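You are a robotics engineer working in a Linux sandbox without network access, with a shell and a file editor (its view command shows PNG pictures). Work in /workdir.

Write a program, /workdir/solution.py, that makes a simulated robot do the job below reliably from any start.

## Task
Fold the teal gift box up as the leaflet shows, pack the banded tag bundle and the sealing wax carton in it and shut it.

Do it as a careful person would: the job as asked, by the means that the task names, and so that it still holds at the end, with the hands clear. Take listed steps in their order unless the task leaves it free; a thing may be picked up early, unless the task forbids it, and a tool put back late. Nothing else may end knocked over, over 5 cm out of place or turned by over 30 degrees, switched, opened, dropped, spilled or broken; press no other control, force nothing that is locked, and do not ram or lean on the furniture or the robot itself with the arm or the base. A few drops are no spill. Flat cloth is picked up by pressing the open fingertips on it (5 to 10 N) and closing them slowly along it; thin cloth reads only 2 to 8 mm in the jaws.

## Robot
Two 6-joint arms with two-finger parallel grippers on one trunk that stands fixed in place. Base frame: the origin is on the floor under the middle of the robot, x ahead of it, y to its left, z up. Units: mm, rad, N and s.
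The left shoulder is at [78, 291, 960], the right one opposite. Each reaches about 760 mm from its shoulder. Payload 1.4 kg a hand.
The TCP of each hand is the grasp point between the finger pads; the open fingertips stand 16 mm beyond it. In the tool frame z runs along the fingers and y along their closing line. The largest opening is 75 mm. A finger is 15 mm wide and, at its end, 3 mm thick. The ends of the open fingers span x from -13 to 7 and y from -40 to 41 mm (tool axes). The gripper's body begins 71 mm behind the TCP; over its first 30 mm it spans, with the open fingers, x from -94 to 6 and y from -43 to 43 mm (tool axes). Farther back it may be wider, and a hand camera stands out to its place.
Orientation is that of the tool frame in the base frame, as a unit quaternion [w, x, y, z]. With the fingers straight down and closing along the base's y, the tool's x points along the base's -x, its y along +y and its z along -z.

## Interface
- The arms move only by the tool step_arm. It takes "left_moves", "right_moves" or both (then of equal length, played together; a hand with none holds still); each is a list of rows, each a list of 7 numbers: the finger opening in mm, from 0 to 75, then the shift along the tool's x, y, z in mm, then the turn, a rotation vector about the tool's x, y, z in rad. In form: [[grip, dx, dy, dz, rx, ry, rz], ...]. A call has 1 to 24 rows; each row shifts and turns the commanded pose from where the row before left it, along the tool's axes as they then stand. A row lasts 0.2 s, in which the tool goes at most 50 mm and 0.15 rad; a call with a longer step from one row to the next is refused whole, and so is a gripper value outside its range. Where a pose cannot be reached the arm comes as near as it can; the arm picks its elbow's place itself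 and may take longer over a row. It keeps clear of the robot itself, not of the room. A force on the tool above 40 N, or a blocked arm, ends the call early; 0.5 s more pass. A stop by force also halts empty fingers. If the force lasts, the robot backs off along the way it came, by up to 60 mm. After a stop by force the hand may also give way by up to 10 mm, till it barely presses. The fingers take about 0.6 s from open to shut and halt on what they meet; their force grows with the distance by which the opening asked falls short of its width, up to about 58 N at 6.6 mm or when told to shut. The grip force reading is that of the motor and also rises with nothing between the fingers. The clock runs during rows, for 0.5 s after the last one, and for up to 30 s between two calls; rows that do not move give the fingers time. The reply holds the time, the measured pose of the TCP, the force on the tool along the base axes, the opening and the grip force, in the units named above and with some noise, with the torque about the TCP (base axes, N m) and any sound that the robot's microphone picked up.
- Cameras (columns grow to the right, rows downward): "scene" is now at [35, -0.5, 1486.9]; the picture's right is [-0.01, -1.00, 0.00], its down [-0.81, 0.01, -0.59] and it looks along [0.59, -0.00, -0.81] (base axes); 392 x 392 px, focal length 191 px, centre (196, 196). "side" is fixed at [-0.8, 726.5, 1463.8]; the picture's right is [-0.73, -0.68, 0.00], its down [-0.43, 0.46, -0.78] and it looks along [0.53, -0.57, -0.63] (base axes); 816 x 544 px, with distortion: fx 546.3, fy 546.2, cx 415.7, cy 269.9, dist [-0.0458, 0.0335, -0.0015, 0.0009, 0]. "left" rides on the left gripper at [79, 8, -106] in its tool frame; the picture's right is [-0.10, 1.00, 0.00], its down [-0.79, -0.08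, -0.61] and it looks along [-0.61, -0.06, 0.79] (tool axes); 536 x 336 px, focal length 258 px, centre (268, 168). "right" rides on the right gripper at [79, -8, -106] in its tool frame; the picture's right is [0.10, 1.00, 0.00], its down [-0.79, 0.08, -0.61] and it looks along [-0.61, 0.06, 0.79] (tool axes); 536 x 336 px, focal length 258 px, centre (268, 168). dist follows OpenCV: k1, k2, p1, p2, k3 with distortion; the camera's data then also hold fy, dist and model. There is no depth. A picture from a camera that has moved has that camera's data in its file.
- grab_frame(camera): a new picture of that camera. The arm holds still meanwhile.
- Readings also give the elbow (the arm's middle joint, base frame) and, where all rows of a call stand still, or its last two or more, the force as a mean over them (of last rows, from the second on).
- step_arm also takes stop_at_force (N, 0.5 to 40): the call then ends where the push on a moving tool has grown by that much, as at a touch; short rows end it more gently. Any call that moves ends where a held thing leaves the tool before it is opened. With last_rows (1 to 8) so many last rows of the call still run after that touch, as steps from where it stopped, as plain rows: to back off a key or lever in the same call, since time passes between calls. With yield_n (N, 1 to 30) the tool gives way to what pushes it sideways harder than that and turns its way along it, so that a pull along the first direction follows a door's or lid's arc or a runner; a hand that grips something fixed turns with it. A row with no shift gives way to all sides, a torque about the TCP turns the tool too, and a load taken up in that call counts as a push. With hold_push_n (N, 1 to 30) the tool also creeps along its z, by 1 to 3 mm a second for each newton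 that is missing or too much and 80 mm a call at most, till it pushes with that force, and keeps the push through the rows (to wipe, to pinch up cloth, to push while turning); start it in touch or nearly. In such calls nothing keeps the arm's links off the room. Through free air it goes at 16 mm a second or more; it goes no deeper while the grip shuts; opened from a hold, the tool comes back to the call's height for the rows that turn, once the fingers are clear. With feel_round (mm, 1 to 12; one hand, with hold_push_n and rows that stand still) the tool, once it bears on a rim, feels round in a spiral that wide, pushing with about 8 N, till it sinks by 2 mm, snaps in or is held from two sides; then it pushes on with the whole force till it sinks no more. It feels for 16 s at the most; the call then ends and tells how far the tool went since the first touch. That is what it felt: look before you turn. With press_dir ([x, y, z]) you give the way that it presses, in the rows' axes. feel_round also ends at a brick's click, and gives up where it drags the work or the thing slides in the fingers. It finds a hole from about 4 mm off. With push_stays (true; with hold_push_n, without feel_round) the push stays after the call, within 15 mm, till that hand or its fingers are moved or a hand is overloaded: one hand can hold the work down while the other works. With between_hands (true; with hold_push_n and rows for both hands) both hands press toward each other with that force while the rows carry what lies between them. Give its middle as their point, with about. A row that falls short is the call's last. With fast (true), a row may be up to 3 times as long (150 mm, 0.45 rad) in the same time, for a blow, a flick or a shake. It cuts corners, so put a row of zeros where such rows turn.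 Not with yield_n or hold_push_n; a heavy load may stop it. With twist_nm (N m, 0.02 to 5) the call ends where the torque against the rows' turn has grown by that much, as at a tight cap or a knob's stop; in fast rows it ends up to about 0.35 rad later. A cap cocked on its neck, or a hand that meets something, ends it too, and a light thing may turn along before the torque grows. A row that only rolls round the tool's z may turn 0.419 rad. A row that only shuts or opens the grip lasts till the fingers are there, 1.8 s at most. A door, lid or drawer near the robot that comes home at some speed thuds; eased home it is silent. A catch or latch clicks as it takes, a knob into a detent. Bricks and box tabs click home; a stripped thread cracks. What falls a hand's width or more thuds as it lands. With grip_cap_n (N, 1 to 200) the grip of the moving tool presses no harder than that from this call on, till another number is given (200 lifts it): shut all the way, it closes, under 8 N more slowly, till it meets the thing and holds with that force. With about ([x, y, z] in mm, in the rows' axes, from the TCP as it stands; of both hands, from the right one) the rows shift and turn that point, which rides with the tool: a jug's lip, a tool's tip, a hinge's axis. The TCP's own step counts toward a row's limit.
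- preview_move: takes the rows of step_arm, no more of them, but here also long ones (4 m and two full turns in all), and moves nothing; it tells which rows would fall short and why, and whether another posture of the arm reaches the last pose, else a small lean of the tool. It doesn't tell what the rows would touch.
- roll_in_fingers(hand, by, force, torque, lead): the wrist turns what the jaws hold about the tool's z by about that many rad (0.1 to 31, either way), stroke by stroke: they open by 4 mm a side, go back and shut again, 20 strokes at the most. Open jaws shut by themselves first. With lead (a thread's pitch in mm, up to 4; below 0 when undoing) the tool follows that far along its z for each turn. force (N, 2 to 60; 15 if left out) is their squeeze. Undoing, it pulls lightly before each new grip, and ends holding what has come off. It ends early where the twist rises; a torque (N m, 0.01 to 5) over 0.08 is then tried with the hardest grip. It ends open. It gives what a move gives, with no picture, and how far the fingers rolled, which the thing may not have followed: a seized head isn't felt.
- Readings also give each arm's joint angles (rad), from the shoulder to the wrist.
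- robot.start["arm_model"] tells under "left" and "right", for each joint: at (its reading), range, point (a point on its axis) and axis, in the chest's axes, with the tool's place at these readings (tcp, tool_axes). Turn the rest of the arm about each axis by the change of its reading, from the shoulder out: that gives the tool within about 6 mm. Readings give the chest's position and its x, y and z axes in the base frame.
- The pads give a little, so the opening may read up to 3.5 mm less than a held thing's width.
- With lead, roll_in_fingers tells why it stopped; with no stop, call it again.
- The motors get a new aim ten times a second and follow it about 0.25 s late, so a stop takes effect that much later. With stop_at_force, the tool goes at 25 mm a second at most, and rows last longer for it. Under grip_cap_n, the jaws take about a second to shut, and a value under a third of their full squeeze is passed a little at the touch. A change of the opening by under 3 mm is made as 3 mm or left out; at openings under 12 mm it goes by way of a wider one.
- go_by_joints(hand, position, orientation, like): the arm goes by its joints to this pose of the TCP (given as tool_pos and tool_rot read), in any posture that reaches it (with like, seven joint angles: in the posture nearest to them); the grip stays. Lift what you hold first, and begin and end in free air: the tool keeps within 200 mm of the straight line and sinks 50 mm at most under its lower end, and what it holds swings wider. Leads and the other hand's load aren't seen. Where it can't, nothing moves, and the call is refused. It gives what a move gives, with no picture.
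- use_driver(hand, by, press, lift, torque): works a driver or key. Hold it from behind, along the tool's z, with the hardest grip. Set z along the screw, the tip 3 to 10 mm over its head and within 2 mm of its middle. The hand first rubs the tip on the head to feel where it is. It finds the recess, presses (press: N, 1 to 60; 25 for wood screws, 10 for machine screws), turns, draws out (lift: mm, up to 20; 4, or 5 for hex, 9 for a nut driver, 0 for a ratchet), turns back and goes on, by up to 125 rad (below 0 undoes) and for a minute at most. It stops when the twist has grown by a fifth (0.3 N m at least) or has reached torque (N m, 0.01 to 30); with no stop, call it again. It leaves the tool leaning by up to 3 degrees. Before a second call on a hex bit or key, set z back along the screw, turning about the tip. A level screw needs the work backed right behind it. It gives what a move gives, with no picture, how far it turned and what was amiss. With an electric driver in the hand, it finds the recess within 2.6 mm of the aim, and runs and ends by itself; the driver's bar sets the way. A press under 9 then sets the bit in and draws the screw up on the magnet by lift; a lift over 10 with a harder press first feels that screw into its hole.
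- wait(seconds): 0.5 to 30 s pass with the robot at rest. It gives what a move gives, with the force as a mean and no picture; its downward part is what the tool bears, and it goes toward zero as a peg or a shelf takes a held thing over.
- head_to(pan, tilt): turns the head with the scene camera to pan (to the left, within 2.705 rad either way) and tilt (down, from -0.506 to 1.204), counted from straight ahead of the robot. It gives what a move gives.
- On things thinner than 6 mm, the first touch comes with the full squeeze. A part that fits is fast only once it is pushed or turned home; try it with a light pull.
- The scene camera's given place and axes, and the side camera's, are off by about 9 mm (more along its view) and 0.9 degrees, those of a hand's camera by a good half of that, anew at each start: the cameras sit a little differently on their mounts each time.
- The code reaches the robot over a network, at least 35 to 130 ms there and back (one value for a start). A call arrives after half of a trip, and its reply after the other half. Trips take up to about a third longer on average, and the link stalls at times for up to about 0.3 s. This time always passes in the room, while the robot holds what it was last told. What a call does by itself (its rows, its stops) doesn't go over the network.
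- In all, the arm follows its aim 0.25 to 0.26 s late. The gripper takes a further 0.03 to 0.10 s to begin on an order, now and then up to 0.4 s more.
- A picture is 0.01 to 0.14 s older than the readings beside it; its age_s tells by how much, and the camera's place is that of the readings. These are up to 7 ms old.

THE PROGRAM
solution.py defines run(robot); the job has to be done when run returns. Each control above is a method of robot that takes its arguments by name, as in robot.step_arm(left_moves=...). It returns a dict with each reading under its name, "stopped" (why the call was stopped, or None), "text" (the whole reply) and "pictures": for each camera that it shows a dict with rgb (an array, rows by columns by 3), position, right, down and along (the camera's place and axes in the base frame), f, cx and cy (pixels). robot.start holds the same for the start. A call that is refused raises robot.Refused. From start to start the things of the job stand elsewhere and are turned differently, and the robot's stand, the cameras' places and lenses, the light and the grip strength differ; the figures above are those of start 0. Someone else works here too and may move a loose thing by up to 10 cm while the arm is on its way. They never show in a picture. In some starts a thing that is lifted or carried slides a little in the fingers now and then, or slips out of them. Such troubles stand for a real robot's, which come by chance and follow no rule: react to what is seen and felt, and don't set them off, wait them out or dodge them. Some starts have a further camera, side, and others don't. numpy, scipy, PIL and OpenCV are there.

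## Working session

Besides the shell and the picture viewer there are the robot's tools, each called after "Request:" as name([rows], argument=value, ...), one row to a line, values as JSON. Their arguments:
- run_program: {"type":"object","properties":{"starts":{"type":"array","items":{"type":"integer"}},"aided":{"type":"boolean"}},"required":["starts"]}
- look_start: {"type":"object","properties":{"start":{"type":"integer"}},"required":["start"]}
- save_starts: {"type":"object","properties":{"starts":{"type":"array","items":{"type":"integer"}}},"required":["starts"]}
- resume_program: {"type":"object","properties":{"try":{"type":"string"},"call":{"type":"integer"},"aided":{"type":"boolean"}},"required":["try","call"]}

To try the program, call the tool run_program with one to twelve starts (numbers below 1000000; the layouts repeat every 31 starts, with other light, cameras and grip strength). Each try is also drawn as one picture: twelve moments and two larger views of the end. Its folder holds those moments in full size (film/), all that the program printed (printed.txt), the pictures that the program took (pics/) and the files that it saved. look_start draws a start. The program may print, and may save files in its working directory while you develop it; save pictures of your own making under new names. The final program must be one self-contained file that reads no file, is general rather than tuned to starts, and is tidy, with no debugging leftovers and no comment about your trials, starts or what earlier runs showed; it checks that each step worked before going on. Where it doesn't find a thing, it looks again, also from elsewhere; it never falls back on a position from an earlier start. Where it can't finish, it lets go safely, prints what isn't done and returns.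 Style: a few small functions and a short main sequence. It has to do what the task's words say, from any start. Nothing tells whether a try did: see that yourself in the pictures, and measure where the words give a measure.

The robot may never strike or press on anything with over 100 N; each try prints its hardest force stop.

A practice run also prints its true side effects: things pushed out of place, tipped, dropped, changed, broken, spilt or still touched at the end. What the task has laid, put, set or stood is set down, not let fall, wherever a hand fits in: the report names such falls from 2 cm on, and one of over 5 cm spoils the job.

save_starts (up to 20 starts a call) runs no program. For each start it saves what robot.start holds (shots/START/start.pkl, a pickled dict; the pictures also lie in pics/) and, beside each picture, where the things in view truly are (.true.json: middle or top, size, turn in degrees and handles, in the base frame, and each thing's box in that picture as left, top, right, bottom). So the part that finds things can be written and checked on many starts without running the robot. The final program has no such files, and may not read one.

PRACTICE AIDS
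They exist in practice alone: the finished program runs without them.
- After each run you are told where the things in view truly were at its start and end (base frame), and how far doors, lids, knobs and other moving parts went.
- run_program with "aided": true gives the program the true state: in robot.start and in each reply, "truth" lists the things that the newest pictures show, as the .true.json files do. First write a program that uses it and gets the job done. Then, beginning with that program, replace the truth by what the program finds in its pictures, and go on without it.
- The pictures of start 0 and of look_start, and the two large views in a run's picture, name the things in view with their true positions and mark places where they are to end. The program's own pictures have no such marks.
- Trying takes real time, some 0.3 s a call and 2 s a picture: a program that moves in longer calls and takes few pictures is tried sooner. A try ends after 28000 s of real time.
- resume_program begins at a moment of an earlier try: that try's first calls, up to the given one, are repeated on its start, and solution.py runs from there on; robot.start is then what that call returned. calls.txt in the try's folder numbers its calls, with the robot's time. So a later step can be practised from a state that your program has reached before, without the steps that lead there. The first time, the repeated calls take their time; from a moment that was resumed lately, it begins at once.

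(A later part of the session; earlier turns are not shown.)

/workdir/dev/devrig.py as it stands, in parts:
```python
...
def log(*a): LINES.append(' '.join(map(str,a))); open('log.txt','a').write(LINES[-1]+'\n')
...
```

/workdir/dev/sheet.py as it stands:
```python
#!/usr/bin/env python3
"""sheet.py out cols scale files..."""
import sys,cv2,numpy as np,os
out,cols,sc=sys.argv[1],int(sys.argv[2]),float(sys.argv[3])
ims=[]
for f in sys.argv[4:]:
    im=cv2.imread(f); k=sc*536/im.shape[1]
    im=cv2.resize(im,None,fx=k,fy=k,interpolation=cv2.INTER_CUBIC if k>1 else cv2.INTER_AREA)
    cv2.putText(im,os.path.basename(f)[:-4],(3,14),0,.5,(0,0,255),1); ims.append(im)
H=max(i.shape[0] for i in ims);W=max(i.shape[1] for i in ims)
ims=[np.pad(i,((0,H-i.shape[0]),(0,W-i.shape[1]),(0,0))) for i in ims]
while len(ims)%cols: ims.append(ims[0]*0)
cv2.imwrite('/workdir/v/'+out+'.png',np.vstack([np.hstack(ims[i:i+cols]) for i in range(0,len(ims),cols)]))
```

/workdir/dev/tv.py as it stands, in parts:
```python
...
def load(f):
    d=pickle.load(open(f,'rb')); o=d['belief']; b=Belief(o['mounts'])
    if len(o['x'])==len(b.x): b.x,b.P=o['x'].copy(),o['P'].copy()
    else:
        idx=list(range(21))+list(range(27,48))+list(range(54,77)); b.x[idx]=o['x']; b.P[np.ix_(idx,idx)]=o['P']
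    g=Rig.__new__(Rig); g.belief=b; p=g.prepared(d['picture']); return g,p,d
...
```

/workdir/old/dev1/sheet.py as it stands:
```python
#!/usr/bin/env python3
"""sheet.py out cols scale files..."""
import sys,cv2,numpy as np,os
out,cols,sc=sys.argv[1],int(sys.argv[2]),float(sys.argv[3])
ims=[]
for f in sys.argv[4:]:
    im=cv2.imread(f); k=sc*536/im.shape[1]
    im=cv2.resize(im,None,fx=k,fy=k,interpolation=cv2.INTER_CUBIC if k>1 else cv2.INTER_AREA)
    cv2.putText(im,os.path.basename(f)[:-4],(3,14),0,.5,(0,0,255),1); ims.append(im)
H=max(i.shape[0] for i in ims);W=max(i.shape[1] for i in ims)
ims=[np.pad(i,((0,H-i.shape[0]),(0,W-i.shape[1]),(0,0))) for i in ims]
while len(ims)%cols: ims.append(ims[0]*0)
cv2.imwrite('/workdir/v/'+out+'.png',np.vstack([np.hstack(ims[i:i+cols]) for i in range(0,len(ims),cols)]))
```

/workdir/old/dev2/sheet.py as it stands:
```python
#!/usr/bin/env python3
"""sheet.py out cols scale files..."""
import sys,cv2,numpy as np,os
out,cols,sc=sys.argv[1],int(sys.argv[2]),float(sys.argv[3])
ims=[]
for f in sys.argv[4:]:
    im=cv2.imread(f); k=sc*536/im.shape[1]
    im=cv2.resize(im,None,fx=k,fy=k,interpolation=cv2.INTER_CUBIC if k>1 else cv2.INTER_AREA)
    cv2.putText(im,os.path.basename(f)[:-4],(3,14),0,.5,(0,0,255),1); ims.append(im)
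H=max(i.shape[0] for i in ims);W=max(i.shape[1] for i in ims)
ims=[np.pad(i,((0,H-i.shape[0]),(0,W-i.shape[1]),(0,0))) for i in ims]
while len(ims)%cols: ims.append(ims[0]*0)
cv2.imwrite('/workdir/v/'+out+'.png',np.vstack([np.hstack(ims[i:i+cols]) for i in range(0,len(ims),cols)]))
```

```bash
cd /workdir; cat dev/devrig.py dev/p0.py dev/p1.py dev/b.sh dev/ed.py; ls dev; ls start0/pics
```

```text
import os, pickle, time, traceback
def fmt(v,n=0): return '['+' '.join(f'{x:.{n}f}' for x in v)+']'
SHORT={'left side':'near','right side':'far','front wall':'front','wall top':'top','inner wall':'inner','back wall':'back','lid':'lid','lid flap':'flap',
 'left front ear':'near front ear','right front ear':'far front ear','left back ear':'near back ear','right back ear':'far back ear','left lid wing':'near wing','right lid wing':'far wing'}
ABB={n:(''.join(w[0] for w in n.split()) if ' ' in n else n) for n in CREASES}
START=int(os.getcwd().split('start')[-1].split('_')[0]) if 'start' in os.getcwd() else -1
LINES=[]
def log(*a): LINES.append(' '.join(map(str,a))); open('log.txt','a').write(LINES[-1]+'\n')
def draw(belief,c,k=1):
    im=cv2.resize(c['rgb'][...,::-1],None,fx=k,fy=k,interpolation=cv2.INTER_CUBIC); T=inv(belief.camera(c))@belief.box()
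    for n,F in panel_frames(belief.angles()).items():
        Q=apply(T@F,raised(PANELS[n][3]))
        for a,b in zip(Q,np.roll(Q,1,0)):
            if min(a[2],b[2])>10: cv2.line(im,*[tuple(int(v) for v in np.clip(((project(c,x)+.5)*k-.5)*16,-1e6,1e6)) for x in(a,b)],(0,0,255),1,cv2.LINE_AA,4)
    return im
class Spy:
    def __init__(s,robot): s.r=robot; s.n=0; s.truth={}; s.start=robot.start; s.Refused=robot.Refused; s.log=[]; s.fresh=set(); s.t=0; s.note(robot.start); s.shown={}
    def note(s,r):
        s.fresh=set()
        for t in r.get('truth') or []: n=t['name'].replace('teal gift box ',''); s.truth[SHORT.get(n,n)]=t; s.fresh.add(SHORT.get(n,n))
        s.t=r.get('time',s.t)
    def __getattr__(s,name):
        def call(**kw):
            if s.t>LIMIT: raise TimeoutError
            r=getattr(s.r,name)(**kw); s.n+=1; s.note(r)
            s.log.append((s.n,name,kw,{k:v for k,v in r.items() if k not in('pictures','text','truth')},s.angles()))
            for k,v in r.items():
                if (k in('stopped','heard') or k.startswith(('left hand','right hand'))) and v: log(f'   !{s.n} {k[:22]}: {str(v)[:80]}')
            return r
        return call
    def angles(s): return {n:t['now'] for n,t in s.truth.items() if 'now' in t}
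    def place(s): t=s.truth['teal gift box']; return vec(*t['centre'][:2],t['yaw'])
    def changes(s):
        new={n:a for n,a in s.angles().items() if abs(a-s.shown.get(n,0))>1.5}; s.shown.update(new); out=[f'{ABB[n]}={a:.0f}' for n,a in new.items()]
        for n,t in s.truth.items():
            if 'centre' in t and 'now' not in t and 'yaw' in t and n not in CREASES:
                p=vec(*t['centre'],t['yaw'])
                if n not in s.shown: s.shown[n]=p
                elif (abs(p-s.shown[n])>(3,3,30 if 'box' in n else 3,1.5)).any(): s.shown[n]=p; out.append(n.split()[-1]+fmt(p[[0,1,3]] if 'box' in n else p))
        return ' '.join(out)
def say(g,*a): log(g.robot.n,f'{g.robot.t:.0f}s',*a,g.robot.changes())
def wrap(owner,name):
    def deco(f):
        old=owner[name] if isinstance(owner,dict) else getattr(owner,name); new=lambda *a,**k: f(old,*a,**k)
        owner.__setitem__(name,new) if isinstance(owner,dict) else setattr(owner,name,new)
    return deco
def mark(g,name=''):
    d=dict(rig={k:v for k,v in vars(g).items() if k not in('robot','arms','belief','table')},n=g.robot.n,truth=g.robot.truth,arms={h:vars(a) for h,a in g.arms.items()},belief=vars(g.belief),table=g.table and vars(g.table))
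    pickle.dump(d,open(f'state{g.robot.n}.pkl','wb')); say(g,'MARK',name)
def revive(robot,state):
    d=pickle.load(open(state,'rb')); g=Rig.__new__(Rig); g.__dict__.update(d['rig']); g.robot=robot; robot.n=d['n']; robot.truth={**d['truth'],**robot.truth}
    g.arms={h:Arm(h) for h in HANDS}; g.belief=Belief(d['belief']['mounts']); g.belief.__dict__.update(d['belief']); g.table=Table.__new__(Table); g.table.__dict__.update(d['table'])
    for h in HANDS: g.arms[h].__dict__.update(d['arms'][h])
    return g
FITS=[]; SNAP=True; LIMIT=900
def snap(g,name):
    cam='side' if 'side' in g.robot.start['pictures'] else 'scene'
    p=g.robot.grab_frame(camera=cam)['pictures'][cam]
    if 'rgb' not in p or 'position' not in p: return
    c=apply(inv(camera_pose(p)),apply(g.belief.box(),(0,20,30))); x,y=project(p,c); k=p['f']/c[2]; s=420/(460*k)
    cv2.imwrite(f'd{g.robot.n:03d}_{name}.jpg',cv2.warpAffine(p['rgb'][...,::-1],np.array([[s,0,210-s*x],[0,s,170-s*y]]),(420,320),flags=cv2.INTER_CUBIC))
@wrap(Fit,'solve')
def _(old,s):
    r=old(s); FITS.append(s.agreement(r[0])); return r
@wrap(Fit,'surprises')
def _(old,s,z):
    r=old(s,z)
    if r: log('   SURPRISE',{ABB[k]:v for k,v in r.items()})
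    return r
@wrap(Rig,'look')
def _(old,g,camera,picture=None):
    picture=picture or g.picture(camera); b=g.belief
    pickle.dump(dict(picture={k:v for k,v in picture.items() if k not in('teal','blue')},belief=vars(b),truth=g.robot.truth,fresh=g.robot.fresh),open(f'look{g.robot.n:03d}.pkl','wb'))
    tip=lambda: apply(inv(b.box())@g.tool(camera),FINGERTIPS) if camera in HANDS else b.place.copy()
    before=tip(); ok=old(g,camera,picture); t=g.robot.angles(); a=b.angles()
    wrong=' '.join(f'{ABB[n]}:{a[n]:.0f}/{t[n]:.0f}' for n in t if abs(a[n]-t[n])>4 and n in g.robot.fresh)
    e=b.place-g.robot.place() if 'teal gift box' in g.robot.fresh else np.zeros(3)
    say(g,f'look {camera[0]} {FITS[-1][0]:.0f}/{FITS[-1][1]}{"" if ok else " BAD"} d{fmt(tip()-before)}',('E'+fmt(e))*int((abs(e)>(5,5,2)).any()),wrong and 'W '+wrong,'|')
    cv2.imwrite(f'fit{g.robot.n:03d}.jpg',draw(b,picture)); return ok
@wrap(Move,'do')
def _(old,m,*stages,**kw):
    r=old(m,*stages,**kw); g=m.rig; h=m.hand
    if SNAP and stages[-1] not in('above','free','grip','land','level','last','wedge') and m.build.__qualname__[:5] not in('press','pinch','fold_'): snap(g,h[0]+'_'+stages[-1])
    if stages[-1] not in('above','free') or len(stages)>1:
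        held=m.holder and hasattr(m.holder,'landed') and kw.get('brace')
        say(g,' ',h[0],'+'.join(stages),f'e{fmt(g.off_aim(h,m.aims[stages[-1]][-1]))} g{g.arms[h].width:.0f}/{g.reply[h+"_gripper_force"]:.0f}',
            f'o{g.outer_share(h,m.aims["level"][0]):.2f}' if stages[-1] in('land','level') and 'level' in m.aims else f'F{norm(m.aims["last"][-1].push):.1f}' if stages[-1]=='last' else '',
            'h'+fmt(g.off_aim(m.holder.hand,m.holder.aims['hold'][-1])-m.holder.landed) if held else '')
    return r
@wrap(Move,'settle_on')
def _(old,m,n):
    old(m,n); log('  >',m.build.__qualname__.split('.')[0],m.hand[0],*[f'{k[:2]}{v}' for k,v in m.option.items()],f's{m.scores(m.rig.belief.place[None])[0,n]:.2f} c{m.costs[n]:.2f} pair{getattr(m,"score",0):.2f}')
@wrap(globals(),'shift_box')
def _(old,g,mover,goal):
    say(g,'SHIFT',fmt(g.belief.place),'->',fmt(goal)); old(g,mover,goal)
@wrap(Item,'locate')
def _(old,s,g,picture,middle,reach,*a):
    r=old(s,g,picture,middle,reach,*a)
    if reach[2]<90:
        t=g.robot.truth.get(s.name); say(g,'locate',s.name.split()[-1],picture['name'][0],f'{r[0]:.2f}',fmt(r[1]),t and 'true'+fmt([*t['centre'],t['yaw']]))
        pickle.dump(dict(picture={k:v for k,v in picture.items() if k not in('teal','blue')},belief=vars(g.belief),truth=g.robot.truth,args=(s.name,middle,reach,*a)),open(f'item{g.robot.n:03d}.pkl','wb'))
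    return r
@wrap(Rig,'play')
def _(old,g,path,**kw):
    for h in path[0]:
        m=min(joint_room(p[h][0]) for p in path)
        if m<-.005: log('   UNREACHABLE',h,round(m,2),fmt(min((p[h][0] for p in path),key=joint_room),2))
    return old(g,path,**kw)
for _n in ('survey','fold','fold_ears','raise_front','straighten','roll_over','lock_front','pack','crease_lid','shut'):
    @wrap(globals(),_n)
    def _(old,g,*a,_n=_n,**k):
        log('==',_n,*[x for x in a if isinstance(x,str)]); r=old(g,*a,**k); mark(g,_n); return r
STATE=None
def plan(): return [survey,fold_sides,fold_front,fold_lid,pack_box,shut_box]
def run(robot):
    t=time.time(); robot=Spy(robot); g=revive(robot,STATE) if STATE else Rig(robot)
    try:
        for step in plan():
            try: step(g)
            except Trouble as e: say(g,'TROUBLE',e); print('TROUBLE',e); withdraw(g); break
        else: withdraw(g)
    except Exception: log(traceback.format_exc()); print(LINES[-1][-300:])
    finally: pickle.dump(robot.log,open('log.pkl','wb')); print('real',round(time.time()-t),'sim',round(robot.t))
LIMIT=1000
LIMIT=520
def plan():
    if START in (14,5): return [survey,lambda g: pack(g,list)]
    if START in (3,7): return [survey,fold_lid,lambda g: make_room(g,[crease_move(g)],enough=.02),crease_lid]
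    return [survey,fold_sides,fold_front,fold_lid,pack_box,shut_box]
#!/bin/bash
cd /workdir; cat src/[a-y]_*.py dev/devrig.py "$@" > solution.py; python3 -m py_compile solution.py && echo built
def edit(p,*pairs):
    p='/workdir/src/'+p; s=open(p).read()
    for a,b in pairs:
        if isinstance(a,tuple):
            i=s.index(a[0]); j=s.index(a[1],i) if a[1] else len(s); s=s[:i]+b+s[j:]
        else:
            assert s.count(a)==1,(a,s.count(a)); s=s.replace(a,b)
    open(p,'w').write(s)
an3.py
an3b.py
an3c.py
an4.py
an_land.py
avg.py
b.sh
body.py
body2.py
body3.py
body4.py
build.sh
devlib.py
devrig.py
dump.py
e1.py
e10.py
e11.py
e2.py
e3.py
e4.py
e5.py
e6.py
e7.py
e8.py
e9.py
ed.py
edge.py
fake.py
fing.py
fit.py
fs.py
kin.py
land.py
lay.py
model.py
mount.py
o.py
off.py
ops0.py
ops1.py
ops2.py
ops3.py
ops4.py
p0.py
p1.py
raw.py
reach1.py
sheet.py
t1.py
ti.py
top.py
ts.py
tv.py
vrig.py
x1.py
x2.py
x3.py
x_tuck.py
000_left.json
000_left.png
000_right.json
000_right.png
000_scene.json
000_scene.png
000_side.json
000_side.png
```

```bash
cd /workdir; ls runs | tail -60; ls v | tail -50; ls pics | head; ls runs/050_start5 | head -150
```

```text
012_start68
013_start37
014_start37
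015_start37
016_start37
017_start30
018_start30
019_start30
019_start61
020_start12
021_start12
021_start43
021_start74
022_start12
022_start43
022_start74
023_start12
024_start12
025_start12
026_start12
027_start12
028_start12
029_start12
030_start12
031_start12
032_start12
033_start12
034_start12
035_start12
036_start12
037_start12
038_start12
039_start12
040_start12
041_start12
042_start12
043_start12
044_start12
045_start12
046_start12
047_start12
048_start12
049_start0
049_start12
049_start14
049_start2
049_start23
049_start3
049_start5
049_start7
050_start0
050_start12
050_start14
050_start19
050_start2
050_start23
050_start27
050_start5
050_start6
050_start9
a.png
avg.npy
b.png
blank.png
cal.pkl
lay0.png
lay1.png
layouts.pkl
leaf.png
out.png
roll.png
s1.png
scenes0.png
scenes1.png
tables.pkl
calls.txt
d174_r_squeeze.jpg
d188_l_squeeze.jpg
d201_r_squeeze.jpg
d214_r_squeeze.jpg
d228_l_squeeze.jpg
d287_r_push.jpg
d289_r_roll.jpg
d317_r_push.jpg
d319_r_roll.jpg
d339_r_push.jpg
d341_r_roll.jpg
d343_r_pinch.jpg
d345_r_wiggle.jpg
d374_r_push.jpg
d376_r_roll.jpg
film
film.png
fit002.jpg
fit005.jpg
fit008.jpg
fit012.jpg
fit017.jpg
fit020.jpg
fit023.jpg
fit027.jpg
fit030.jpg
fit033.jpg
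fit043.jpg
fit053.jpg
fit057.jpg
fit067.jpg
fit071.jpg
fit075.jpg
fit084.jpg
fit093.jpg
fit097.jpg
fit101.jpg
fit105.jpg
fit109.jpg
fit118.jpg
fit127.jpg
fit136.jpg
fit146.jpg
fit150.jpg
fit154.jpg
fit158.jpg
fit164.jpg
fit167.jpg
fit171.jpg
fit177.jpg
fit182.jpg
fit185.jpg
fit191.jpg
fit195.jpg
fit198.jpg
fit204.jpg
fit208.jpg
fit211.jpg
fit217.jpg
fit222.jpg
fit225.jpg
fit231.jpg
fit236.jpg
fit242.jpg
fit247.jpg
fit250.jpg
fit264.jpg
fit268.jpg
fit275.jpg
fit281.jpg
fit285.jpg
fit292.jpg
fit296.jpg
fit302.jpg
fit310.jpg
fit315.jpg
fit322.jpg
fit325.jpg
fit332.jpg
fit337.jpg
fit348.jpg
fit352.jpg
fit358.jpg
fit367.jpg
fit372.jpg
fit379.jpg
log.pkl
log.txt
look002.pkl
look005.pkl
look008.pkl
look012.pkl
look017.pkl
look020.pkl
look023.pkl
look027.pkl
look030.pkl
look033.pkl
look043.pkl
look053.pkl
look057.pkl
look067.pkl
look071.pkl
look075.pkl
look084.pkl
look093.pkl
look097.pkl
look101.pkl
look105.pkl
look109.pkl
look118.pkl
look127.pkl
look136.pkl
look146.pkl
look150.pkl
look154.pkl
look158.pkl
look164.pkl
look167.pkl
look171.pkl
look177.pkl
look182.pkl
look185.pkl
look191.pkl
look195.pkl
look198.pkl
look204.pkl
look208.pkl
look211.pkl
look217.pkl
look222.pkl
look225.pkl
look231.pkl
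look236.pkl
look242.pkl
look247.pkl
look250.pkl
look264.pkl
look268.pkl
look275.pkl
look281.pkl
look285.pkl
look292.pkl
look296.pkl
look302.pkl
look310.pkl
look315.pkl
look322.pkl
look325.pkl
```

```bash
cd /workdir; cat runs/050_start5/log.txt | cut -c1-200 | tail -90
```

```text
270 492s   l grip e[-8 7 3] g25/0   
271 494s MARK straighten near=81 nfe=81 front=52 box[413 133 35]
275 498s look r 71/89 d[3 -1 -0] E[-5 10 1] W near:71/81 nfe:74/81 top:10/5 | 
277 502s   l above+down e[-9 5 -3] g40/0   
278 503s   l grip e[-8 6 -5] g15/0   box[402 127 35]
281 506s look r 66/78 d[4 2 -0] E[-3 10 2] W near:71/81 nfe:74/80 top:10/5 far:73/77 | far=77 ffe=77 box[408 128 35]
282 507s   l above+down e[-8 5 -3] g40/0   
283 509s   l grip e[-10 7 -4] g2/58   fbe=85 far=87 ffe=85 box[403 124 36]
284 511s   l hold e[-13 10 -8] g2/35   
   SURPRISE {'far': 39}
285 511s look r 56/64 d[1 2 -0] E[1 11 1] W near:71/81 nfe:74/80 top:10/5 far:38/88 ffe:75/85 | 
287 516s   r above+near+push e[-14 13 -1] g75/1  h[-1 -4 1] near=78 nfe=91 front=90 ffe=90 box[396 126 33]
289 521s   r roll e[-15 21 21] g30/28  h[-1 -2 1] near=81 top=8 inner=107 box[392 128 31]
   SURPRISE {'fbe': 6}
292 527s look r 75/103 d[-4 -6 -0] E[4 20 1] W near:71/81 nfe:75/81 fbe:9/85 top:35/4 far:41/77 inner:50/76 | nfe=81 front=54 top=4 far=77 inner=76 ffe=78 box[401 124 35]
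292 527s MARK roll_over 
  > pinch_move l si-1 al0 pi0 fl1 s0.14 c0.00 pair0.00
293 537s SHIFT [405 144 36] -> [375 184 0] 
   SURPRISE {'far': 93}
296 540s look l 78/121 d[7 5 -1] E[2 13 1] W near:71/81 nfe:92/81 fbe:9/85 top:26/4 far:91/77 inner:56/76 ffe:68/78 | 
297 544s   l above+down e[-8 6 4] g40/0   
298 547s   l grip e[-8 8 1] g2/36   
299 548s   l hold e[-8 8 1] g2/36   
302 553s look l 84/119 d[11 -1 -1] E[-5 11 1] W nfe:86/81 fbe:8/85 top:25/4 far:83/77 inner:57/75 ffe:73/78 | box[365 170 0]
== roll_over
  > front_move r al12 pi-20 fl0 s0.07 c0.05 pair0.07
  > pinch_move l si1 al55 pi-30 fl0 s0.06 c0.07 pair0.00
== straighten
  > pinch_move l si-1 al0 pi0 fl1 s0.14 c0.00 pair0.14
303 557s   l above+down e[-11 2 3] g40/0   
304 558s   l grip e[-11 2 2] g11/0   
305 560s MARK straighten front=52 box[360 169 0]
310 568s look r 108/129 d[-1 -1 -1] E[0 12 1] W nfe:86/81 fbe:8/85 top:25/4 far:82/76 inner:56/75 | 
312 574s   l above+down e[-10 -3 -3] g40/0   fbe=82
313 575s   l grip e[-9 -3 -5] g10/0   fbe=71 box[352 171 -1]
314 577s   l hold e[-16 -1 -8] g2/35   fbe=44 far=87 ffe=85
   SURPRISE {'far': 36}
315 577s look r 89/109 d[5 -1 0] E[3 12 2] W nfe:86/80 fbe:8/44 top:25/4 far:38/87 inner:56/75 ffe:74/85 | 
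317 581s   r above+near+push e[-13 12 11] g75/0  h[-2 -4 1] near=78 nfe=91 front=91 fbe=58 ffe=91 box[346 180 -7]
319 586s   r roll e[-16 20 21] g32/31  h[-3 -1 0] near=81 fbe=62 top=8 inner=108
322 592s look r 82/109 d[6 -3 0] E[4 13 1] W nfe:75/80 fbe:8/68 top:35/4 far:40/77 inner:49/77 | nfe=80 front=54 fbe=68 top=4 far=77 inner=77 ffe=78 box[351 172 -2]
322 592s MARK roll_over 
== roll_over
  > front_move r al0 pi-10 fl0 s0.10 c0.02 pair0.05
  > pinch_move l si-1 al55 pi20 fl1 s0.04 c0.04 pair0.00
== straighten
  > pinch_move l si1 al40 pi0 fl0 s0.14 c0.00 pair0.14
325 597s look l 19/37 d[5 2 -1] E[0 11 1] W nfe:75/80 fbe:8/68 top:33/4 far:40/77 inner:51/77 | 
326 600s   l above+down e[-9 -1 -2] g40/0   
327 601s   l grip e[-11 -0 -4] g25/0   
328 602s MARK straighten far=75 ffe=76 box[346 173 -2]
332 608s look r 102/129 d[5 0 0] E[-0 10 1] W nfe:75/80 fbe:8/68 top:29/4 far:40/75 inner:53/77 | 
334 614s   l above+down e[-12 -1 4] g40/0   
335 615s   l grip e[-10 -1 3] g9/0   box[351 173 -2]
336 616s   l hold e[-10 0 3] g2/36   near=92 nfe=88 front=52 box[346 173 -3]
337 616s look r 104/128 d[1 0 0] E[-1 10 2] W near:80/92 nfe:75/88 fbe:7/68 top:27/4 far:40/75 inner:54/77 ffe:81/76 | 
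339 620s   r above+near+push e[6 10 13] g75/2  h[0 -2 0] nfe=92 front=91 far=73 inner=70 ffe=100 box[350 180 1]
341 626s   r roll e[3 14 38] g18/17  h[-1 -0 -0] nfe=115 top=7 far=76 inner=79 ffe=104
343 627s   r pinch e[6 15 42] g0/44   nfe=97 ffe=100 box[351 184 2]
345 630s   r wiggle e[6 15 42] g0/45   nfe=91 top=8 inner=81
348 636s look r 104/138 d[-0 -4 -0] E[-1 10 2] W nfe:75/80 fbe:7/68 top:25/5 far:39/77 inner:58/77 | near=81 nfe=80 front=49 top=5 inner=77 ffe=76 box[345 177 -2]
348 636s MARK roll_over 
  > pinch_move l si-1 al0 pi0 fl1 s0.08 c0.00 pair0.00
349 642s SHIFT [344 187 -0] -> [374 187 -0] 
   SURPRISE {'far': 78}
352 645s look l 79/108 d[6 2 0] E[-6 8 1] W fbe:7/68 top:21/5 inner:60/77 | 
353 648s   l above+down e[-13 1 3] g40/0   
354 651s   l grip e[-11 0 3] g2/36   near=88 nfe=85 box[333 176 -2]
355 651s   l hold e[-11 1 3] g2/36   
358 655s look l 81/108 d[12 0 -0] E[-5 9 1] W fbe:7/69 top:21/5 inner:60/77 | near=81 nfe=80 box[363 178 -2]
== roll_over
  > front_move r al12 pi-20 fl0 s0.07 c0.05 pair0.07
  > pinch_move l si1 al55 pi-30 fl0 s0.08 c0.06 pair0.00
== straighten
  > pinch_move l si-1 al0 pi0 fl1 s0.14 c0.00 pair0.14
359 658s   l above+down e[-14 1 3] g40/0   
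360 659s   l grip e[-12 0 3] g10/0   
361 660s   l hold e[-9 0 3] g2/35   near=92 nfe=88 box[357 177 -3]
362 661s MARK straighten near=81 nfe=80
367 670s look r 89/130 d[5 -0 1] E[-1 10 2] W top:24/5 inner:58/77 | 
369 677s   l above+down e[-10 -3 -4] g40/0   
370 678s   l grip e[-11 -4 -6] g10/0   box[347 178 -3]
371 680s   l hold e[-16 -2 -10] g2/36   fbe=53 far=87 ffe=85
   SURPRISE {'far': 36}
372 680s look r 79/120 d[6 -0 -0] E[2 10 1] W fbe:7/53 top:25/5 far:35/87 inner:57/76 ffe:75/85 | 
374 687s   r above+near+push e[-13 13 11] g75/1  h[-4 -4 1] near=78 nfe=91 front=91 fbe=67 ffe=95 box[341 189 -10]
376 692s   r roll e[-16 22 23] g33/27  h[-4 -1 -0] near=81 fbe=68 inner=106 ffe=90
379 698s look r 79/114 d[-1 -3 0] E[8 12 2] W nfe:75/81 fbe:7/68 top:38/4 far:39/77 inner:48/76 ffe:82/78 | nfe=81 front=54 far=77 inner=76 ffe=78 box[346 179 -5]
379 698s MARK roll_over 
379 698s TROUBLE the inner wall does not stay down 
```

View /workdir/v/leaf.png

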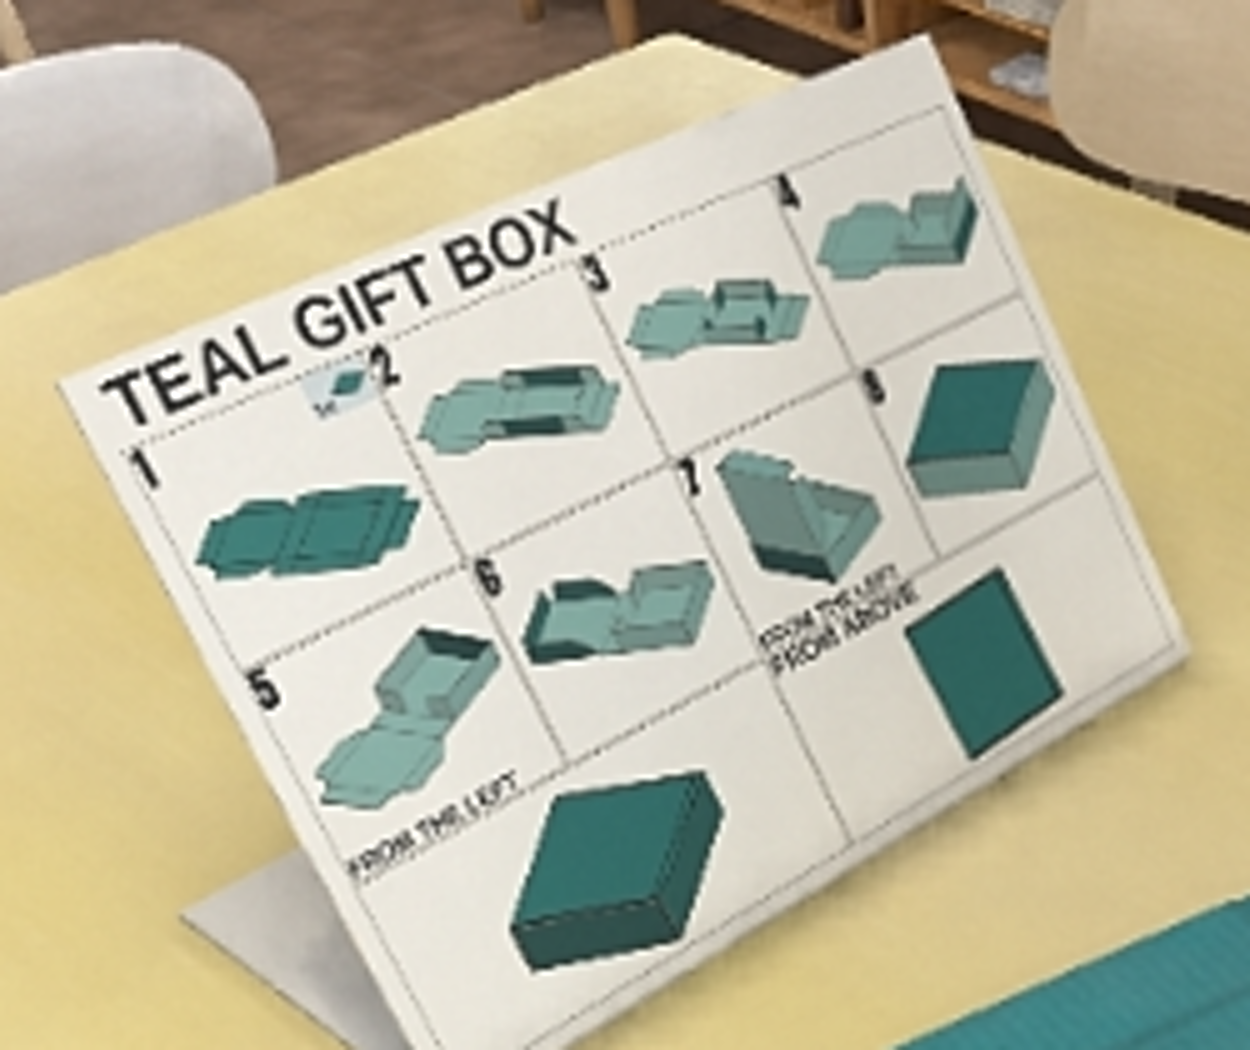

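```bash
cd /workdir; python3 dev/sheet.py out 3 1.3 runs/050_start5/d287_r_push.jpg runs/050_start5/d289_r_roll.jpg runs/050_start5/d317_r_push.jpg runs/050_start5/d319_r_roll.jpg runs/050_start5/d374_r_push.jpg runs/050_start5/d376_r_roll.jpg; python3 - <<'E'
import pickle
L=pickle.load(open('runs/050_start5/log.pkl','rb'))
for n,name,kw,r,ang in L:
    if n in (287,288,289,317,319):
        print(n,name,{k:(len(v) if isinstance(v,list) else v) for k,v in kw.items()})
        print({k:v for k,v in r.items() if k.startswith('right')})
        print({k:round(v) for k,v in ang.items()})
E
```

```text
287 grab_frame {'camera': 'side'}
{}
{'near back ear': 93, 'near': 78, 'back': 0, 'near wing': 0, 'lid': 0, 'near front ear': 91, 'front': 90, 'far back ear': 85, 'top': 5, 'far': 88, 'inner': 65, 'far wing': 0, 'flap': 0, 'far front ear': 90}
288 step_arm {'right_moves': 21, 'left_moves': 21}
{'right_tool_pos': [428.5, 57.5, 808.4], 'right_tool_rot': [0.161, -0.259, 0.933, 0.192], 'right_wrist_force': [2.5, -4.6, 12.4], 'right_wrist_torque': [0.13, 0.35, -0.24], 'right_gripper_width': 29.9, 'right_gripper_force': 27.9, 'right_joint angles': [0.684, 0.829, 0.0, 1.393, 0.459, 1.354, 0.194], 'right_elbow': [226.0, -164.2, 1138.0], "right joints allow a turn about the tool's z of": [1.92, -2.269]}
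{'near back ear': 93, 'near': 81, 'back': 0, 'near wing': 0, 'lid': 0, 'near front ear': 90, 'front': 90, 'far back ear': 85, 'top': 8, 'far': 88, 'inner': 107, 'far wing': 0, 'flap': 0, 'far front ear': 90}
289 grab_frame {'camera': 'side'}
{}
{'near back ear': 93, 'near': 81, 'back': 0, 'near wing': 0, 'lid': 0, 'near front ear': 90, 'front': 90, 'far back ear': 85, 'top': 8, 'far': 88, 'inner': 107, 'far wing': 0, 'flap': 0, 'far front ear': 90}
317 grab_frame {'camera': 'side'}
{}
{'near back ear': 93, 'near': 78, 'back': 0, 'near wing': 0, 'lid': 0, 'near front ear': 91, 'front': 91, 'far back ear': 58, 'top': 4, 'far': 88, 'inner': 75, 'far wing': 0, 'flap': 0, 'far front ear': 91}
319 grab_frame {'camera': 'side'}
{}
{'near back ear': 93, 'near': 81, 'back': 0, 'near wing': 0, 'lid': 0, 'near front ear': 90, 'front': 90, 'far back ear': 62, 'top': 8, 'far': 88, 'inner': 108, 'far wing': 0, 'flap': 0, 'far front ear': 90}
```

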